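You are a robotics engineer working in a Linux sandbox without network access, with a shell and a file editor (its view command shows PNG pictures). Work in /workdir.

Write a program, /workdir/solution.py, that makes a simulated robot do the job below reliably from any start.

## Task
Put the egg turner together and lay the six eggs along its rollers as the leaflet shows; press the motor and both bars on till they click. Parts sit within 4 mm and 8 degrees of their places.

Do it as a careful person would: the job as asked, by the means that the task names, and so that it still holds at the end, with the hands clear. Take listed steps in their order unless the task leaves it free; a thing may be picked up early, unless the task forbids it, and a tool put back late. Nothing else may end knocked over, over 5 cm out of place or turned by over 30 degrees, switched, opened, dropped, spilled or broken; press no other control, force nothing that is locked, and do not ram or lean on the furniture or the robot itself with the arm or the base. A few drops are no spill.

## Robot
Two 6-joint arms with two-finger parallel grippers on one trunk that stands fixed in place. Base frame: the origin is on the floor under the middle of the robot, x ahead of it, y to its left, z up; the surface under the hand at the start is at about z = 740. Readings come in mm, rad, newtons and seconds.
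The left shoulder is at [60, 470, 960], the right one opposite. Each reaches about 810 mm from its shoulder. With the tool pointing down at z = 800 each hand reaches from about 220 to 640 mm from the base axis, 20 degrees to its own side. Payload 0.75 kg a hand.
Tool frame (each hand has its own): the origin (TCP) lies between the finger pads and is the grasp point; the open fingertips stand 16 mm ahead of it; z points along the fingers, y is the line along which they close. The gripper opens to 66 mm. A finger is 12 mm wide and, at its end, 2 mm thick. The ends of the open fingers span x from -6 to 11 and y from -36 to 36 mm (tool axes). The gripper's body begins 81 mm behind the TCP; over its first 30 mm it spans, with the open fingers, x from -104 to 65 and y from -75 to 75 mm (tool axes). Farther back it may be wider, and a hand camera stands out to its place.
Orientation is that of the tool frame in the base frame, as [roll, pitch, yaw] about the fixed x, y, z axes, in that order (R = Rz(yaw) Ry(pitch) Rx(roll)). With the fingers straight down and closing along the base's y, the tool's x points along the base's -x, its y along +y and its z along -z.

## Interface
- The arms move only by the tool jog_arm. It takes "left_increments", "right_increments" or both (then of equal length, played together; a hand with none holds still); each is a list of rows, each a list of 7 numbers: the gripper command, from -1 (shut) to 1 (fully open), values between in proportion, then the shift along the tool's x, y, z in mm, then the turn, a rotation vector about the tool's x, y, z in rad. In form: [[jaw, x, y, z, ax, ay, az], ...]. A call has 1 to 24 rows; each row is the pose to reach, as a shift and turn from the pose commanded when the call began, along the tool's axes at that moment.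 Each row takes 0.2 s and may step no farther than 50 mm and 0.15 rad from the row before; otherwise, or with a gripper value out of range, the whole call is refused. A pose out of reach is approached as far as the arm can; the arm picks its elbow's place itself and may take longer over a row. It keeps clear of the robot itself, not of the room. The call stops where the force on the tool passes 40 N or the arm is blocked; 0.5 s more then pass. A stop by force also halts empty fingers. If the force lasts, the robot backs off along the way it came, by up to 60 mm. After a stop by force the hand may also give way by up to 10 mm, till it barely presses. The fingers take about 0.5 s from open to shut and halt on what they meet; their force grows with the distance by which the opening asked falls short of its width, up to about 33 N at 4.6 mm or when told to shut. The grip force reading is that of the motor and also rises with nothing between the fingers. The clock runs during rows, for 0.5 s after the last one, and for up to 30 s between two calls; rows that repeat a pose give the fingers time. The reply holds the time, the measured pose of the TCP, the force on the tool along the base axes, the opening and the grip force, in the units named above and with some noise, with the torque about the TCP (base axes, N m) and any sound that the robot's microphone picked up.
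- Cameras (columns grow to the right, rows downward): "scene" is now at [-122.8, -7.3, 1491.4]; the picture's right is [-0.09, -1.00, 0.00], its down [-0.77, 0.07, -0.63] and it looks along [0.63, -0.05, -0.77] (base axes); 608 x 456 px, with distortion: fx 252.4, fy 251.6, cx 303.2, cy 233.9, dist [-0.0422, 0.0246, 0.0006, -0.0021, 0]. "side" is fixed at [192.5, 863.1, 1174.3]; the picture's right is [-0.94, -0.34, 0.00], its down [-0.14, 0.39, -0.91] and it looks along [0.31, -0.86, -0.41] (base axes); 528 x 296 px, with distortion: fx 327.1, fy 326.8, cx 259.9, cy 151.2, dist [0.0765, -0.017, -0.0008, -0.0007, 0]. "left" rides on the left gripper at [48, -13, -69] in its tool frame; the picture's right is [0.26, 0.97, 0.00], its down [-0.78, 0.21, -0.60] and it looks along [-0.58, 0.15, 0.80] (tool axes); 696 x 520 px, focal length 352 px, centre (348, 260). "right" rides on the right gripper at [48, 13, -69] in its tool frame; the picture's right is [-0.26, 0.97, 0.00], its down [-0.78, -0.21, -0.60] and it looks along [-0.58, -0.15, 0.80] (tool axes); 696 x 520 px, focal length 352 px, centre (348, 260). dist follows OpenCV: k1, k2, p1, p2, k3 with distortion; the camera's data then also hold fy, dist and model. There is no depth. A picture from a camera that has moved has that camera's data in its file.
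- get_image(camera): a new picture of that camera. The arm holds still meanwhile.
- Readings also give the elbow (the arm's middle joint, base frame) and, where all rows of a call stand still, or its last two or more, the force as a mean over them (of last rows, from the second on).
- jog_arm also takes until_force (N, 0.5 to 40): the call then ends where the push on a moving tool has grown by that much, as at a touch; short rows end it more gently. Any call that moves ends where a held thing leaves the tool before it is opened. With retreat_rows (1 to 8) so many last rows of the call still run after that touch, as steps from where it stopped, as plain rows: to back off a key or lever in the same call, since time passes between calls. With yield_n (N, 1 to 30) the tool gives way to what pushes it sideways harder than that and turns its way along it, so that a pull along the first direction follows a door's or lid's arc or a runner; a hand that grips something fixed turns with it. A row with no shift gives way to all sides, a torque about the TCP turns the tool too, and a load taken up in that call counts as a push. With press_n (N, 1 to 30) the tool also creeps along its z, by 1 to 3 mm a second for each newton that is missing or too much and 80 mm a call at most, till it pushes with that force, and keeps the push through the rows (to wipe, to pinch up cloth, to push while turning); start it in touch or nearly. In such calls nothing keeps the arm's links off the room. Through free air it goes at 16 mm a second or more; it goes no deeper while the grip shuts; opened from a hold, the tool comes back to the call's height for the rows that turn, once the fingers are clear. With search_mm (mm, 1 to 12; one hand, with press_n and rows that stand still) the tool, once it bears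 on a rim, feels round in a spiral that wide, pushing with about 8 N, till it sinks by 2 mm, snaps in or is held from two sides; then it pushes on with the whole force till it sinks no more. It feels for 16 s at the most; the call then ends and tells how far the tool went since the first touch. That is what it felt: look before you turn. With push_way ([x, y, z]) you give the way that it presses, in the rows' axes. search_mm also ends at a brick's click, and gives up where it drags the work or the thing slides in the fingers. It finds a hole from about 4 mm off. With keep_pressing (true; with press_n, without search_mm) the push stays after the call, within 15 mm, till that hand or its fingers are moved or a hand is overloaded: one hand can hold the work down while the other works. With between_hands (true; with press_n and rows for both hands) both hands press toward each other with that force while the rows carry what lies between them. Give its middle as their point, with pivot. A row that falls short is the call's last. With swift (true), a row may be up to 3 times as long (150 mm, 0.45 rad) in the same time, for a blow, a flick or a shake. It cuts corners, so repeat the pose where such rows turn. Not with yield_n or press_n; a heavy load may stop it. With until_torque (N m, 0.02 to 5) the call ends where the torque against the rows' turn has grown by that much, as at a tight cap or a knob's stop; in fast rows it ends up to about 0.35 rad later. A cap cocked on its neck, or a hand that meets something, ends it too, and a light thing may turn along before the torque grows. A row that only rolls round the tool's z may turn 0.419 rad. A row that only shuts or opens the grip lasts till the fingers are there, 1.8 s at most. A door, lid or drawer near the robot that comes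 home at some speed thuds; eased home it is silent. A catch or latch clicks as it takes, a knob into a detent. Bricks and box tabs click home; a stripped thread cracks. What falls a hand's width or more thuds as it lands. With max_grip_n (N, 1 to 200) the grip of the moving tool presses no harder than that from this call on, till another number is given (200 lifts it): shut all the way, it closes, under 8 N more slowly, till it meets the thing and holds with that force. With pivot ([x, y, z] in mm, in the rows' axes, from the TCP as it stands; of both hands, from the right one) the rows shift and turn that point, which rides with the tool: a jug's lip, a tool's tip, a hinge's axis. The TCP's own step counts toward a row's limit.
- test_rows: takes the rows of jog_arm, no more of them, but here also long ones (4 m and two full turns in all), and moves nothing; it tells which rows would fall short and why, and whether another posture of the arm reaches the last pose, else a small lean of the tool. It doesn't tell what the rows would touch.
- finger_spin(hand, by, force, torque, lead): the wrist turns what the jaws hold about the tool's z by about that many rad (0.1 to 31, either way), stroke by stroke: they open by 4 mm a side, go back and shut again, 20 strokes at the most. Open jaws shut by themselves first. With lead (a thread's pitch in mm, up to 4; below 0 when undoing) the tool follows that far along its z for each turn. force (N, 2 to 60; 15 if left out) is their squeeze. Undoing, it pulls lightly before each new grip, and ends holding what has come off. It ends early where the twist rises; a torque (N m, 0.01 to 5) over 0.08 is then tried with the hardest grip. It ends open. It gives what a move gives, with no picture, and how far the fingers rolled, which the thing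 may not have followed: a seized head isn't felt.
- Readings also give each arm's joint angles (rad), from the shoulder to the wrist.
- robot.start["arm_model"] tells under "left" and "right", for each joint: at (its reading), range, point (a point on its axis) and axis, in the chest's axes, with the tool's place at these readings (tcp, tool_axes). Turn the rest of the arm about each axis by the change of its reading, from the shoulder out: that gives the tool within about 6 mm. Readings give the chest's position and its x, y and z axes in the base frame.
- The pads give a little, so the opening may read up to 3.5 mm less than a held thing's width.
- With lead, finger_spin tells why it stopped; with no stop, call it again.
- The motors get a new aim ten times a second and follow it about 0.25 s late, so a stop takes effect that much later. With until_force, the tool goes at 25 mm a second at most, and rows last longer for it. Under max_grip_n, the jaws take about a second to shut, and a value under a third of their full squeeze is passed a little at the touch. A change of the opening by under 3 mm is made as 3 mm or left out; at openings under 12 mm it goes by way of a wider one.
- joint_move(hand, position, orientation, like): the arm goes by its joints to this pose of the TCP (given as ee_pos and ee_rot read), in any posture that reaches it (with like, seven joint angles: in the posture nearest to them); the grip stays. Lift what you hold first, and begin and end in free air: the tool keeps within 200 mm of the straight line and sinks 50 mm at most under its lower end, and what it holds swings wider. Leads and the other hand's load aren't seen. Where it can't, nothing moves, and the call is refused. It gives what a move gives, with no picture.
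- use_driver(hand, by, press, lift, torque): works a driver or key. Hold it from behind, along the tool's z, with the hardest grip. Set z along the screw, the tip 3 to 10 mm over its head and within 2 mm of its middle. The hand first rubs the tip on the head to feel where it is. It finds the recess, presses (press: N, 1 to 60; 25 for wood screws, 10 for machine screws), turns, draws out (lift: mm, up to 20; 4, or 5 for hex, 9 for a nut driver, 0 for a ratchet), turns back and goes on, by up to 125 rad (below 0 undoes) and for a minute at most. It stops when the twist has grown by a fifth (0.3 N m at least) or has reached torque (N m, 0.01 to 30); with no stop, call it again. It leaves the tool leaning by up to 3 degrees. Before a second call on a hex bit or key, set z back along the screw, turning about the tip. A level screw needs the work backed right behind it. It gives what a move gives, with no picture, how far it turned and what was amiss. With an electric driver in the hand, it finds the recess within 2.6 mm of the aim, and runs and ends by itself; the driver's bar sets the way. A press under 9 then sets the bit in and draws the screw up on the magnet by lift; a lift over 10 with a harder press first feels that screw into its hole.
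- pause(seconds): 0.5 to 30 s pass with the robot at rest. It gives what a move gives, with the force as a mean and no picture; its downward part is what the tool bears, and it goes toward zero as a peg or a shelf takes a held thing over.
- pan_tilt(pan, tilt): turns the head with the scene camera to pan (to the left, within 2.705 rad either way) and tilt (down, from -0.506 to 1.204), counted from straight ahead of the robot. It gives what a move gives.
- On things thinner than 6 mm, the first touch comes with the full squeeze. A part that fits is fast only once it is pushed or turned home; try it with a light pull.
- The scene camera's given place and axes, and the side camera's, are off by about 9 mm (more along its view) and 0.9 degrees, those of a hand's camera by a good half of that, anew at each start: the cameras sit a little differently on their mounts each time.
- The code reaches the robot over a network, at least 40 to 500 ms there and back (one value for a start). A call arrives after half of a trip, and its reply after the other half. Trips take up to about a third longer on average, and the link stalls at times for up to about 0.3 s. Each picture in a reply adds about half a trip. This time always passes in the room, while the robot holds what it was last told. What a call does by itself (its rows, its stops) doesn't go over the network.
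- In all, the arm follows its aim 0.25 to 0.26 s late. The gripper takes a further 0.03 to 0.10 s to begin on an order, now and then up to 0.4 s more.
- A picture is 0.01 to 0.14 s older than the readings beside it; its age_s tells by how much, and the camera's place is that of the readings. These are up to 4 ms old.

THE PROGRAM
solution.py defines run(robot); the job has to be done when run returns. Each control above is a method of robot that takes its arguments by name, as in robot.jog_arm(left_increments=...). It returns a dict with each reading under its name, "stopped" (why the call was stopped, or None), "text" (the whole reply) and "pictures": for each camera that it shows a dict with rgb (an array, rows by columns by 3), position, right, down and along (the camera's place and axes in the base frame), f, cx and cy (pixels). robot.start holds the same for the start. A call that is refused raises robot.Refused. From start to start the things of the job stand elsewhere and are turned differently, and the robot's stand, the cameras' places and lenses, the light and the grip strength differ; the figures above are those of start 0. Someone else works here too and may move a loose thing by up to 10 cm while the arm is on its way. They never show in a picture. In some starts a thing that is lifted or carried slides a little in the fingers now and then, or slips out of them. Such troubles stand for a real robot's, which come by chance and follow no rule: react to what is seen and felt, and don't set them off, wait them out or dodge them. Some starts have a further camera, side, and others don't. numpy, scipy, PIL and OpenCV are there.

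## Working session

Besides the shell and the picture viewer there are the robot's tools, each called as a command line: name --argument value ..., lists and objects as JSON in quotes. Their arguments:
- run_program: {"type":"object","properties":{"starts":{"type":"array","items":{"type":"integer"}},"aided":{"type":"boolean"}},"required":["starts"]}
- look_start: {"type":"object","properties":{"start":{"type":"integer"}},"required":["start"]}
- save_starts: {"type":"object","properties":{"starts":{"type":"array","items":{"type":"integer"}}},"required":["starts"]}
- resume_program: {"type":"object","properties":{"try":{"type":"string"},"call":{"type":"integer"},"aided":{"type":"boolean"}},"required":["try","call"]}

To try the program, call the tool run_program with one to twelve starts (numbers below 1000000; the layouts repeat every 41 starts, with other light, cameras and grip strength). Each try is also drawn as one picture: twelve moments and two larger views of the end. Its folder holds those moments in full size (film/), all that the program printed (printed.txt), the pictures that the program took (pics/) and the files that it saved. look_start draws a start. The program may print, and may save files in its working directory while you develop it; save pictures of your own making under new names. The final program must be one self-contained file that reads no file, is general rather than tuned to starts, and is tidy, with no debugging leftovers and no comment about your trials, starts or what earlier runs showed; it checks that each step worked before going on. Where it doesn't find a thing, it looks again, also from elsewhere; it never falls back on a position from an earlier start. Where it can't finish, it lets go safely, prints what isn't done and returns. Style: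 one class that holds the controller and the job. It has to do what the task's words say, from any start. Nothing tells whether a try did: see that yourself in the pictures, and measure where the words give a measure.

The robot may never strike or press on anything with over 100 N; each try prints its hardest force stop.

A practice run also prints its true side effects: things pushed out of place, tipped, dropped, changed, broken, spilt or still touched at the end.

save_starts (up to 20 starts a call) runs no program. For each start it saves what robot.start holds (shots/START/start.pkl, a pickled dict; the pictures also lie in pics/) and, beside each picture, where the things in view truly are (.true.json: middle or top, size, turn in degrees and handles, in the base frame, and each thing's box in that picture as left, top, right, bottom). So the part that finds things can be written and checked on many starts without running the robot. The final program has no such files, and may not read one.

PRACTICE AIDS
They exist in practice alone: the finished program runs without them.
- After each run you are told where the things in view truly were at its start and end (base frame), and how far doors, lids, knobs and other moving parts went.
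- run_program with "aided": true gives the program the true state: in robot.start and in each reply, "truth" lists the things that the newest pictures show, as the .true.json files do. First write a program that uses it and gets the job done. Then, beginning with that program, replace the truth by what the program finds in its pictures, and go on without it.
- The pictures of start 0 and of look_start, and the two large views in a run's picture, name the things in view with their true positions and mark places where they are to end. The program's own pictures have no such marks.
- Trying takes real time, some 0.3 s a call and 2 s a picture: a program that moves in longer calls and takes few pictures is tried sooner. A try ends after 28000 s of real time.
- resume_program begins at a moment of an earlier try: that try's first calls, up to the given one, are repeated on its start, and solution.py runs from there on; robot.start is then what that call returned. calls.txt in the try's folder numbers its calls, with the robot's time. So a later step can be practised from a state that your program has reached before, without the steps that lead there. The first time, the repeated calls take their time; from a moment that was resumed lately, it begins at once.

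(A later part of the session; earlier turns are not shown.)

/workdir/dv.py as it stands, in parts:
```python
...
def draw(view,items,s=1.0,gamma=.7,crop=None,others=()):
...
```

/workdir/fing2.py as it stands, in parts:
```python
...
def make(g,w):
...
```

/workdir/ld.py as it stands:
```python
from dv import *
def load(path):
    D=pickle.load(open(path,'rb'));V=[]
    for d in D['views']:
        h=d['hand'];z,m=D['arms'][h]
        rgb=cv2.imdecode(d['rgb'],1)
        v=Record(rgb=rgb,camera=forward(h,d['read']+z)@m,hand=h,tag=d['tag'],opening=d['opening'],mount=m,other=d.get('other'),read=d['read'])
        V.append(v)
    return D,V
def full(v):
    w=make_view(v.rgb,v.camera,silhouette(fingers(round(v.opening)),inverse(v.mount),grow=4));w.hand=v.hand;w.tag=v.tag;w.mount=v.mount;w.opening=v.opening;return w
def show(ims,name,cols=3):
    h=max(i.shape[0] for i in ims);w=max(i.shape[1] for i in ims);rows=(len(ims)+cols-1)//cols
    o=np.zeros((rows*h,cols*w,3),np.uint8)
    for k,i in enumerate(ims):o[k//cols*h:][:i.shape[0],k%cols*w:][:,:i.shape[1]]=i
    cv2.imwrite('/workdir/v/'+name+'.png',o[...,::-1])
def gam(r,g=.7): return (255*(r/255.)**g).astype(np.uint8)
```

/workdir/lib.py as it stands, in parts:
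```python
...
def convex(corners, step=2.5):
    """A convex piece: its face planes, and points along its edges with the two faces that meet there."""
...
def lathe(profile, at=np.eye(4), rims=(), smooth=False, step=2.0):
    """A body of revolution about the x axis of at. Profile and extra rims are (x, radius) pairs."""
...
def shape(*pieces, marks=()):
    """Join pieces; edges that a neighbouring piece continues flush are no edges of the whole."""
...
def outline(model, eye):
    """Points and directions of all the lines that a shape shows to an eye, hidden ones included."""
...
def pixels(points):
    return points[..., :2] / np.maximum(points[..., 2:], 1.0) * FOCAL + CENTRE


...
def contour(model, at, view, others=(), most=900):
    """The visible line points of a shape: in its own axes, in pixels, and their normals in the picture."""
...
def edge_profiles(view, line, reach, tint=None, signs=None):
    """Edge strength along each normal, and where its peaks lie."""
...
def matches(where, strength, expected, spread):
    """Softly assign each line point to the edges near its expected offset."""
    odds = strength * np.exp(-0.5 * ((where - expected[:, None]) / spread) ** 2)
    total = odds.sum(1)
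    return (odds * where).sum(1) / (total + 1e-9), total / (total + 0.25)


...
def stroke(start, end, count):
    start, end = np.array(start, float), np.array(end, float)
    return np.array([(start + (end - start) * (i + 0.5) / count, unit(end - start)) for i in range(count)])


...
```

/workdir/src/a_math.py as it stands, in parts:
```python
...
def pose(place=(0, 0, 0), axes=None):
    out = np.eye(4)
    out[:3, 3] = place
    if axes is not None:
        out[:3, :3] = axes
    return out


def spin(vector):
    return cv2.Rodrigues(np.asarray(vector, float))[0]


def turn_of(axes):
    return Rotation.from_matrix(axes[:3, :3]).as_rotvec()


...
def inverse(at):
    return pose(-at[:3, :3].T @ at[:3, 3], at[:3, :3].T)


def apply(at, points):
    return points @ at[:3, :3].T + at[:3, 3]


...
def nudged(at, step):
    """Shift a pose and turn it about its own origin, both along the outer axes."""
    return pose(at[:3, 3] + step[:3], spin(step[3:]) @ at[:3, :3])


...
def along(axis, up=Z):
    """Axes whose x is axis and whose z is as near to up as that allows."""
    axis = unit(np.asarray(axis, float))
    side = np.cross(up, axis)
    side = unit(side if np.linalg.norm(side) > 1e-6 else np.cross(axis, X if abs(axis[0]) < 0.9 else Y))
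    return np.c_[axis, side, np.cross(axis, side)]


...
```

View /workdir/v/a.png

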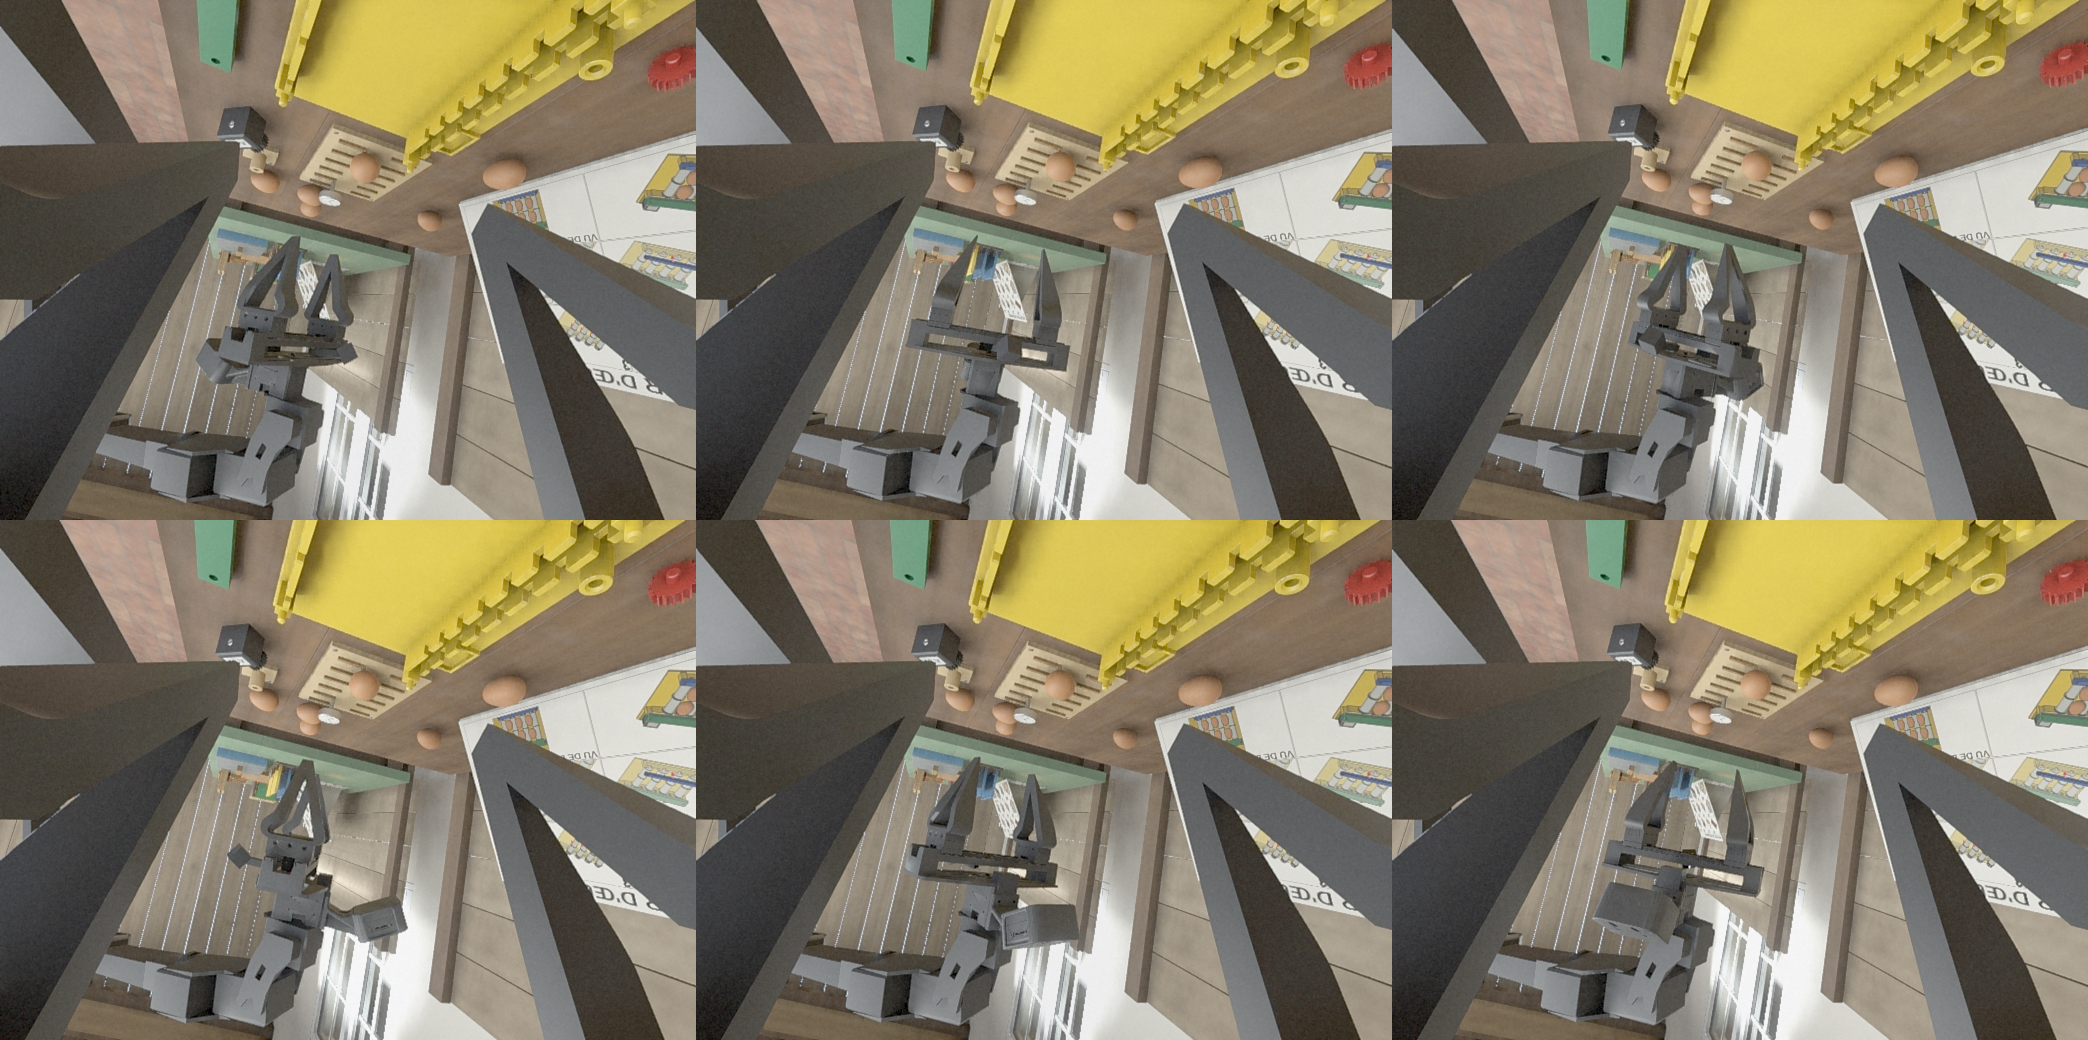

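View /workdir/v/b.png

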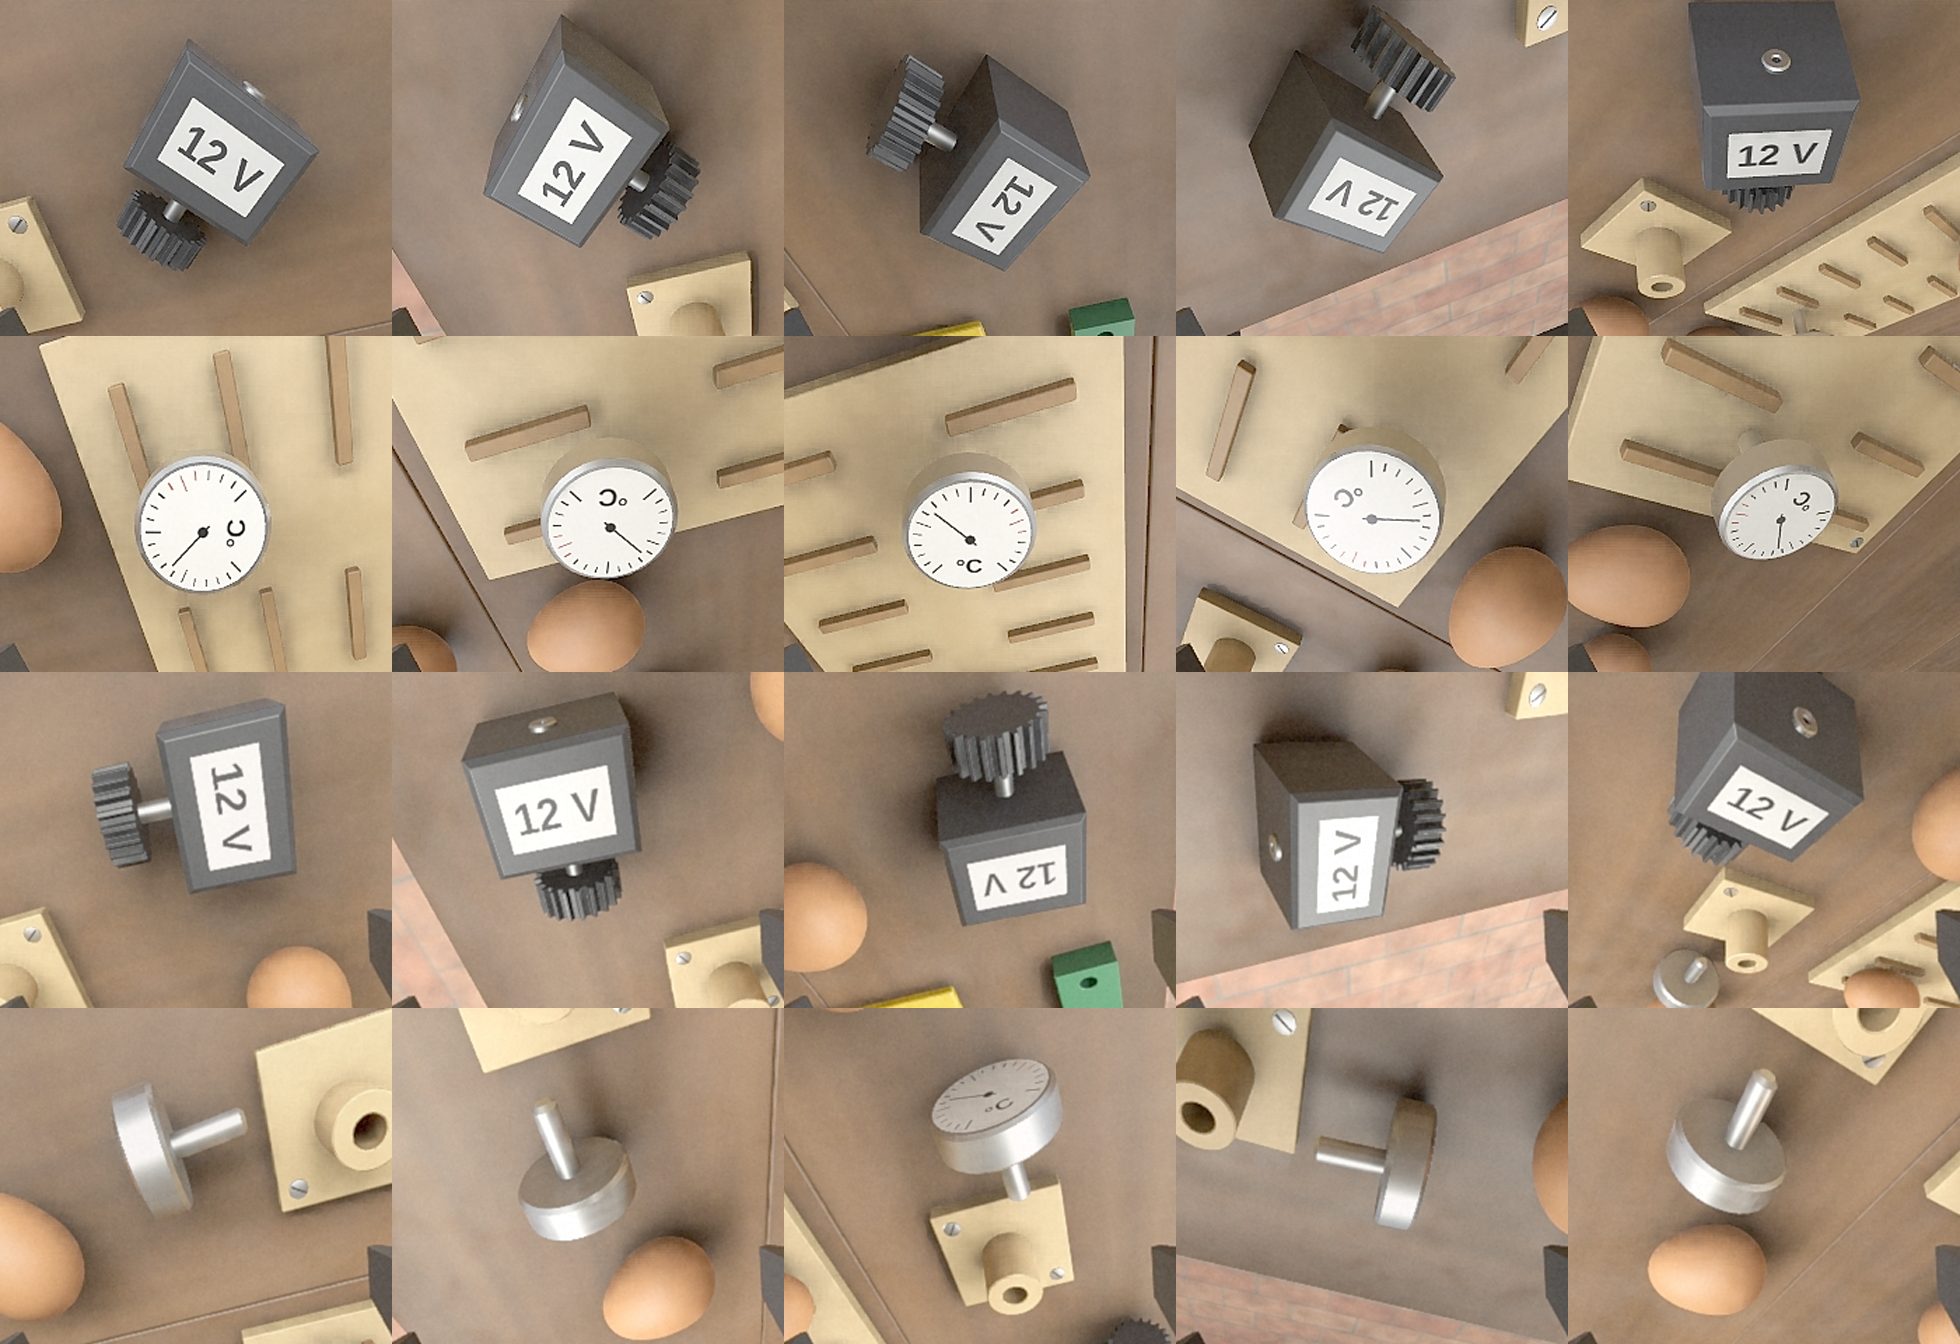

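```bash
cd /workdir && cat > gb.py <<'E'
from ld import *
D,V=load(f'runs/010_start2/data.pkl')
ims=[]
def wire(im,v,T,xs,ys,zs,s,o,col):
    P=np.array(list(product(xs,ys,zs)),float);u=(pixels(apply(inverse(v.camera)@T,P))-o)*s
    for a in range(8):
        for b in (1,2,4):
            if not a&b: cv2.line(im,tuple(u[a].round().astype(int).tolist()),tuple(u[a|b].round().astype(int).tolist()),col,1,cv2.LINE_AA)
for v in [v for v in V if v.tag=='gripper'][:6]:
    o=np.array([170,215]);s=2.4
    im=cv2.resize(gam(v.rgb,.5)[o[1]:o[1]+260,o[0]:o[0]+260],None,fx=s,fy=s,interpolation=cv2.INTER_CUBIC)
    T=v.other
    wire(im,v,T,(-22,22),(-75,75),(-110,-81),s,o,(255,0,0))
    wire(im,v,T,(-104,-50),(-45,25),(-150,-95),s,o,(0,255,0))
    wire(im,v,T,(38,64),(0,28),(-92,-66),s,o,(0,0,255))
    wire(im,v,T,(-22,22),(36,60),(-81,-40),s,o,(255,255,0))
    wire(im,v,T,(-1.5,8.5),(33,35),(0,16),s,o,(255,0,255))
    ims.append(im)
show(ims,'a',3)
E
python gb.py
```

```text
(no output)
```

View /workdir/v/a.png

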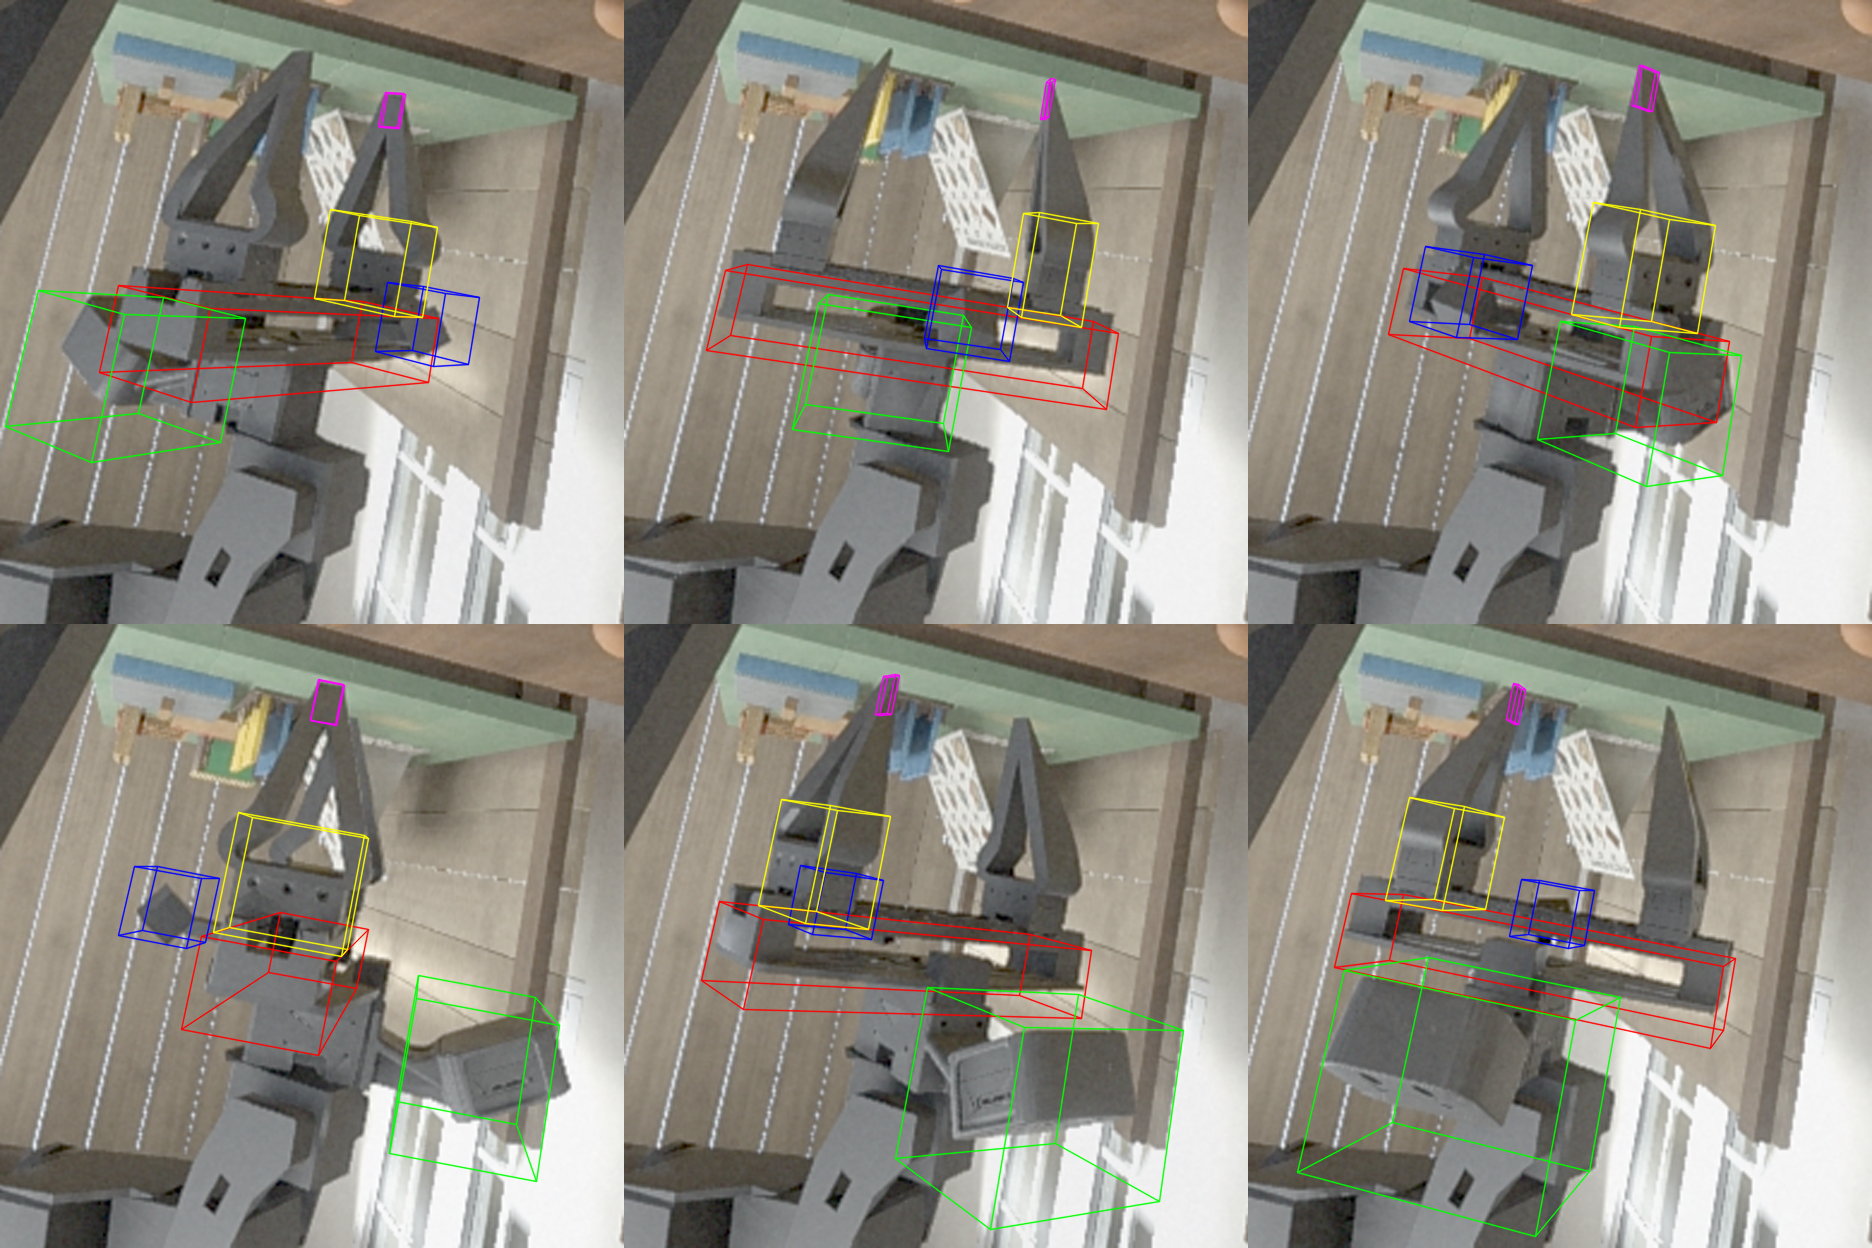

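```bash
cd /workdir
python -c "
from ld import *
D,V=load(f'runs/010_start2/data.pkl');D2,V2=load(f'runs/010_start15/data.pkl')
def crop(v,s=300): return gam(v.rgb[:s,348-s//2-20:348+s//2+20],.6)
show([cv2.resize(gam(v.rgb[40:190,260:435],.6),None,fx=2.2,fy=2.2,interpolation=cv2.INTER_CUBIC) for v in V+V2 if v.tag in('idler gear',)],'a',5)
show([gam(v.rgb[:330],.6) for v in [v for v in V if v.tag=='rack'][:3]+[v for v in V if v.tag=='grack'][:3]+[v for v in V2 if v.tag=='egg roller'][:3]+[v for v in V2 if v.tag=='blue'][:1]+[v for v in V2 if v.tag=='wide gear bar'][:2]],'b',3)
"
```

```text
(no output)
```

View /workdir/v/a.png

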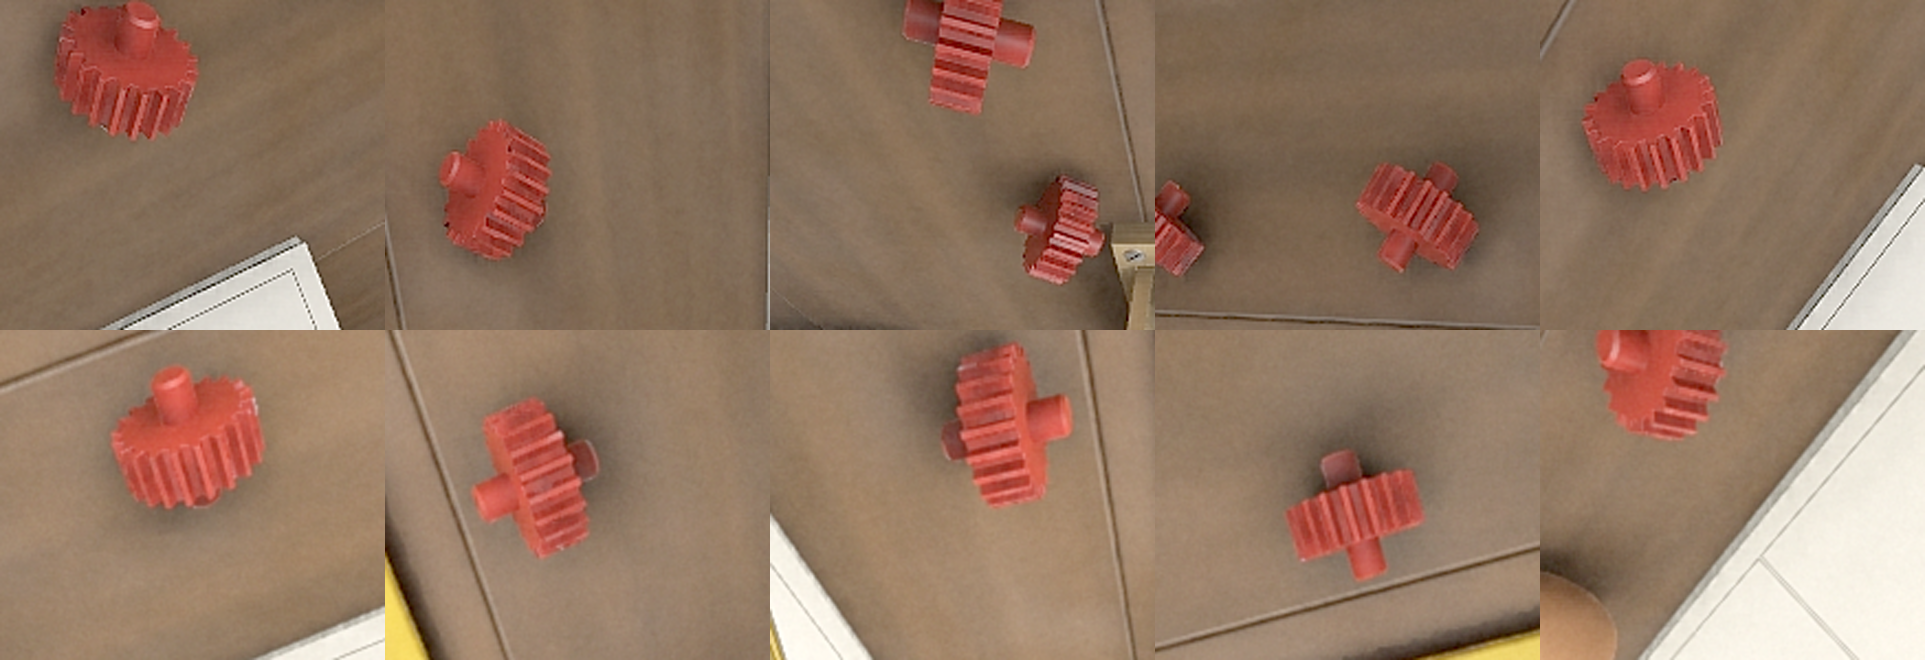

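View /workdir/v/b.png

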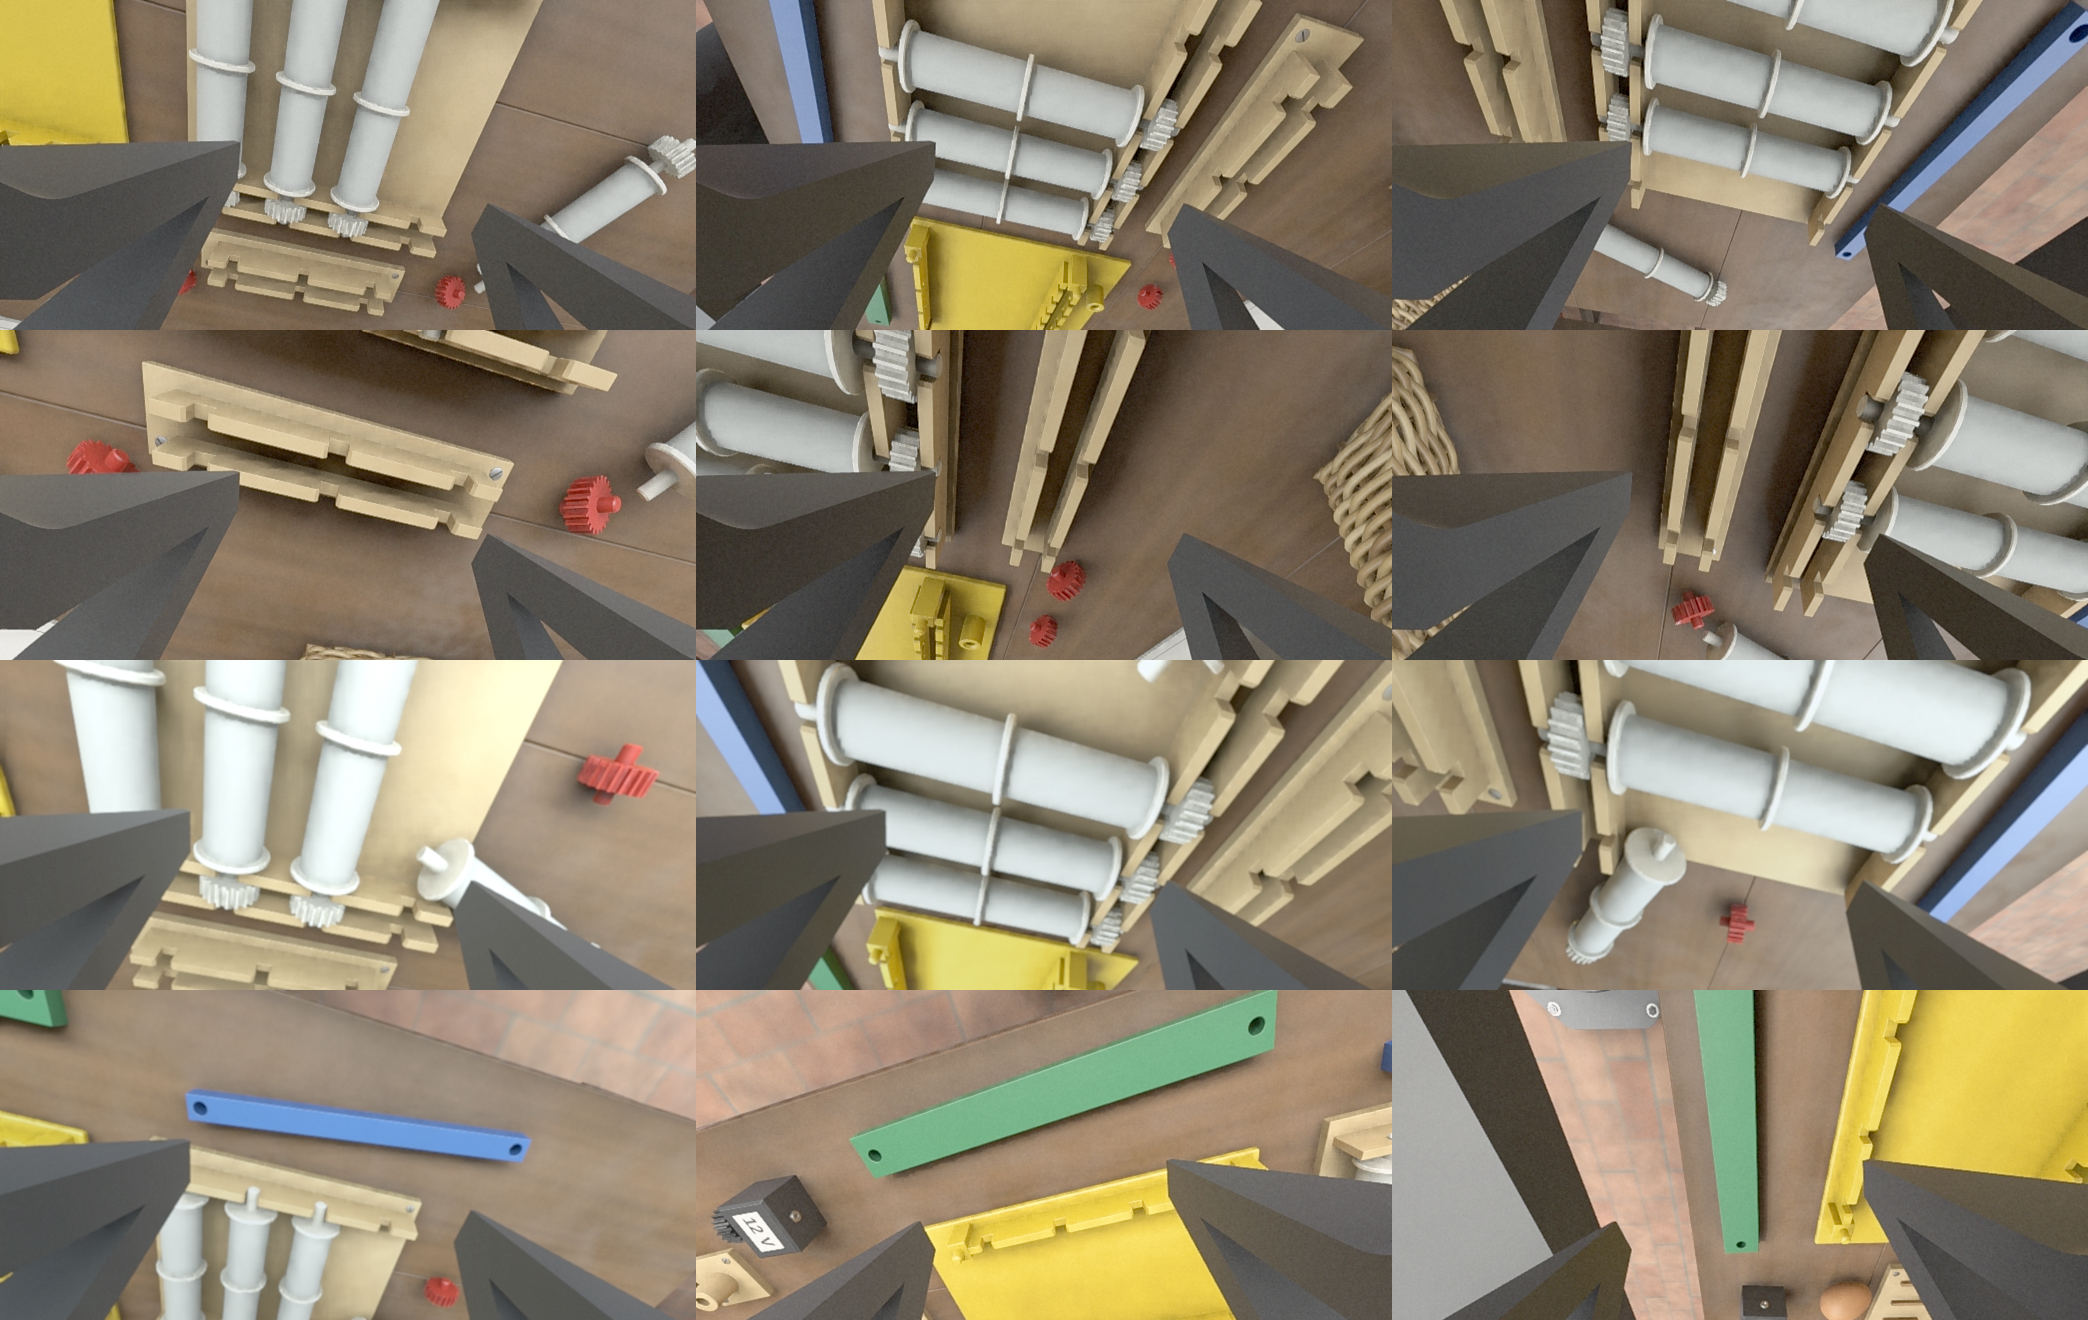

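```bash
cd /workdir && cat >> ld.py <<'E'
def ba2(make,g,free,objs,reach,prior=.3,loose=(30,30,30,.3,.3,.3),verbose=True,vs=(.4,.002)):
    """objs: list of dict(at, views, others, loose). shared world pose, small per-view corrections"""
    nf=len(free);n=nf+sum(6+6*len(o['views']) for o in objs);M=[];ms=[make(g)]+[make({**g,k:g[k]+1e-2}) for k in free];K=[np.full(nf,prior)];p=nf
    for o in objs:
        o['ix']=p;p+=6;K.append(1/np.square(o.get('loose',loose)));o.setdefault('corr',[np.zeros(6) for v in o['views']])
        for v,c in zip(o['views'],o['corr']):
            K.append(1/np.square([vs[0]]*3+[vs[1]]*3));at=nudged(o['at'],c)
            l=contour(ms[0],at,v,o.get('others',()),most=2000);p+=6
            if len(l.index)<8: continue
            w,s=edge_profiles(v,l,reach);ah=apply(l.seen,l.points);J=[];P0=outline(ms[0],l.eye)[0]
            for m in ms[1:]:
                P=outline(m,l.eye)[0]
                if len(P)!=len(P0): J.append(np.zeros(len(ah)));continue
                d=P[l.index]-l.points; d[np.linalg.norm(d,axis=1)>.5]=0
                J.append(((pixels(apply(l.seen,l.points+d))-l.spots)*l.normals).sum(1)/1e-2)
            push=np.c_[l.normals,-(l.normals*ah[:,:2]).sum(1)/ah[:,2]]*FOCAL/ah[:,2:]@v.camera[:3,:3].T
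            R=np.c_[push,np.cross(apply(at,l.points)-at[:3,3],push)]
            M.append((np.r_[np.arange(nf),o['ix']+np.arange(6),p-6+np.arange(6)].astype(int),np.c_[np.array(J).T.reshape(len(ah),-1),R,R],w,s))
    K=np.concatenate(K);x=np.zeros(n);x0=np.zeros(n)
    for o in objs: x0[o['ix']+6:][:6*len(o['views'])]=np.concatenate(o['corr'])
    for sp in np.geomspace(reach/1.6,max(reach/4,.8),8):
        H=np.diag(K);b=-K*(x+x0);sc=[]
        for ix,J,w,s in M:
            now=J@x[ix];t,wt=matches(w,s,now,sp);wt=wt/4;H[np.ix_(ix,ix)]+=J.T@(J*wt[:,None]);b[ix]+=J.T@(wt*(t-now))
            sc.append(np.minimum((s*(np.abs(w-now[:,None])<1.3)).max(1)/.3,1).mean())
        x+=np.linalg.solve(H,b)
    for o in objs:
        o['at']=nudged(o['at'],x[o['ix']:][:6]);o['corr']=list((x+x0)[o['ix']+6:][:6*len(o['views'])].reshape(-1,6))
    g={**g,**{k:g[k]+x[i] for i,k in enumerate(free)}}
    if verbose:print(reach,round(np.mean(sc),3),{k:round(float(g[k]),2) for k in free})
    return g
def yaw(d): return spin(Z*np.radians(d))
def overlay(make,g,objs,name,s=2,crop=380,cols=5,n=5):
    m=make(g);show([draw(v,[(m,nudged(o['at'],c))],s,.6,crop) for o in objs for v,c in list(zip(o['views'],o['corr']))[:n]],name,cols)
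E
cat > pm1.py <<'E'
from ld import *
D,V=load('runs/010_start2/data.pkl');D2,V2=load('runs/010_start15/data.pkl')
def vs(V,*t): return [full(v) for v in V if v.tag in t]
def rect(x0,x1,y0,y1,z): return [stroke(a,b,14) for a,b in (((x0,y0,z),(x1,y0,z)),((x0,y1,z),(x1,y1,z)),((x0,y0,z),(x0,y1,z)),((x1,y0,z),(x1,y1,z)))]
def motor(g):
    a,b,c=g['a'],g['b'],g['c']
    body=convex([(x*(a-k),y*(b-k),z) for x in(-1,1) for y in(-1,1) for k,z in((0,0),(0,g['h']-c),(c,g['h']))])
    ax=pose((0,0,g['z']))
    return shape(body,lathe([(g['p0'],g['R']),(g['p1'],g['R'])],ax),lathe([(g['p1'],g['r']),(-a,g['r'])],ax,smooth=True),marks=rect(g['l0'],g['l1'],-g['lw'],g['lw'],g['h']))
g=dict(a=17,b=22,c=1.5,h=42,z=20,p0=-39,p1=-29,R=13,r=3,l0=-9,l1=9,lw=15)
objs=[]
for D_,V_ in((D,V),(D2,V2)):
    t=[t for t in D_['truth'] if 'motor' in t['name']][0];R=yaw(t['yaw']-90)
    W=vs(V_,'turner motor')
    best=max((( np.mean([fit(motor(g),pose(np.r_[t['centre'][:2],740]+R_[:,0]*11,R_),v,(4,4,1,.01,.01,.05)).score for v in W[:2]]),k) for k,R_ in enumerate((R,R@yaw(180)))));print(best)
    R=(R,R@yaw(180))[best[1]]
    objs.append(dict(at=pose(np.r_[t['centre'][:2],740]+R[:,0]*11,R),views=W))
for r in(16,10): g=ba2(motor,g,[],objs,r)
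for r in(8,6,4,3,3): g=ba2(motor,g,list(g),objs,r)
for o in objs:print(o['at'][:3,3],turn_of(o['at'])*57.3,np.abs(o['corr']).max(0)*[1,1,1,57,57,57])
overlay(motor,g,objs,'a')
def thermo(g): return shape(lathe([(-25,g['r']),(g['x0'],g['r'])]),lathe([(g['x0'],g['R']),(g['x1'],g['R']),(g['x2'],g['R2'])]))
g=dict(r=4,x0=0,x1=11,x2=12,R=20,R2=19)
objs=[dict(at=pose((485,-336,772.5),along(Z)),views=vs(V,'dial thermometer'))]
W=vs(V2,'dial thermometer')
c=[fit(thermo(g),pose(np.array([346,-472,760])+6.5*yaw(a)[:,0],yaw(a)),W[0],(4,4,1,.01,.1,.1)) for a in range(0,360,20)]
objs.append(dict(at=max(c,key=lambda r:r.score).at,views=W))
for r in(16,10): g=ba2(thermo,g,[],objs,r)
for r in(6,4,3,3): g=ba2(thermo,g,list(g),objs,r)
for o in objs:print(o['at'][:3,3],o['at'][:3,0],np.abs(o['corr']).max(0)*[1,1,1,57,57,57])
overlay(thermo,g,objs,'b',2.5)
E
python pm1.py
```

```text
(np.float64(0.8785234977329328), 1)
(np.float64(0.6037643395013902), 1)
16 0.56 {}
10 0.701 {}
8 0.81 {'a': 16.91, 'b': 21.83, 'c': 1.63, 'h': 40.82, 'z': 18.2, 'p0': -39.56, 'p1': -28.58, 'R': 13.61, 'r': 2.21, 'l0': -9.2, 'l1': 9.11, 'lw': 15.22}
6 0.879 {'a': 16.99, 'b': 21.89, 'c': 1.89, 'h': 40.71, 'z': 17.79, 'p0': -39.56, 'p1': -28.51, 'R': 13.89, 'r': 2.54, 'l0': -9.18, 'l1': 9.08, 'lw': 15.18}
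4 0.893 {'a': 16.99, 'b': 21.92, 'c': 1.91, 'h': 40.71, 'z': 17.78, 'p0': -39.6, 'p1': -28.61, 'R': 14.16, 'r': 2.56, 'l0': -9.2, 'l1': 9.07, 'lw': 15.16}
3 0.891 {'a': 17.0, 'b': 21.92, 'c': 1.92, 'h': 40.83, 'z': 17.84, 'p0': -39.59, 'p1': -28.71, 'R': 14.4, 'r': 2.67, 'l0': -9.21, 'l1': 9.06, 'lw': 15.16}
3 0.919 {'a': 17.01, 'b': 21.95, 'c': 1.93, 'h': 40.82, 'z': 18.28, 'p0': -39.46, 'p1': -28.79, 'R': 14.64, 'r': 2.72, 'l0': -9.23, 'l1': 9.05, 'lw': 15.17}
[ 329.04 -223.58  742.09] [ -0.13  -0.07 132.49] [0.27 0.22 0.29 0.02 0.03 0.02]
[ 299.15 -312.66  741.59] [ 0.35  0.24 85.92] [0.34 0.42 0.16 0.03 0.04 0.04]
16 0.473 {}
10 0.702 {}
6 0.718 {'r': 3.42, 'x0': -1.7, 'x1': 10.59, 'x2': 10.94, 'R': 19.31, 'R2': 18.81}
4 0.765 {'r': 3.78, 'x0': -2.05, 'x1': 10.53, 'x2': 10.65, 'R': 19.31, 'R2': 19.06}
3 0.809 {'r': 3.84, 'x0': -2.08, 'x1': 10.65, 'x2': 10.69, 'R': 19.17, 'R2': 19.11}
3 0.821 {'r': 3.84, 'x0': -2.15, 'x1': 10.61, 'x2': 10.62, 'R': 19.14, 'R2': 19.1}
[ 490.24 -336.23  774.84] [ 0.07 -0.01  1.  ] [0.42 0.39 0.16 0.01 0.02 0.  ]
[ 339.53 -478.85  760.63] [ 0.07 -1.    0.01] [0.32 0.17 0.38 0.06 0.   0.01]
```

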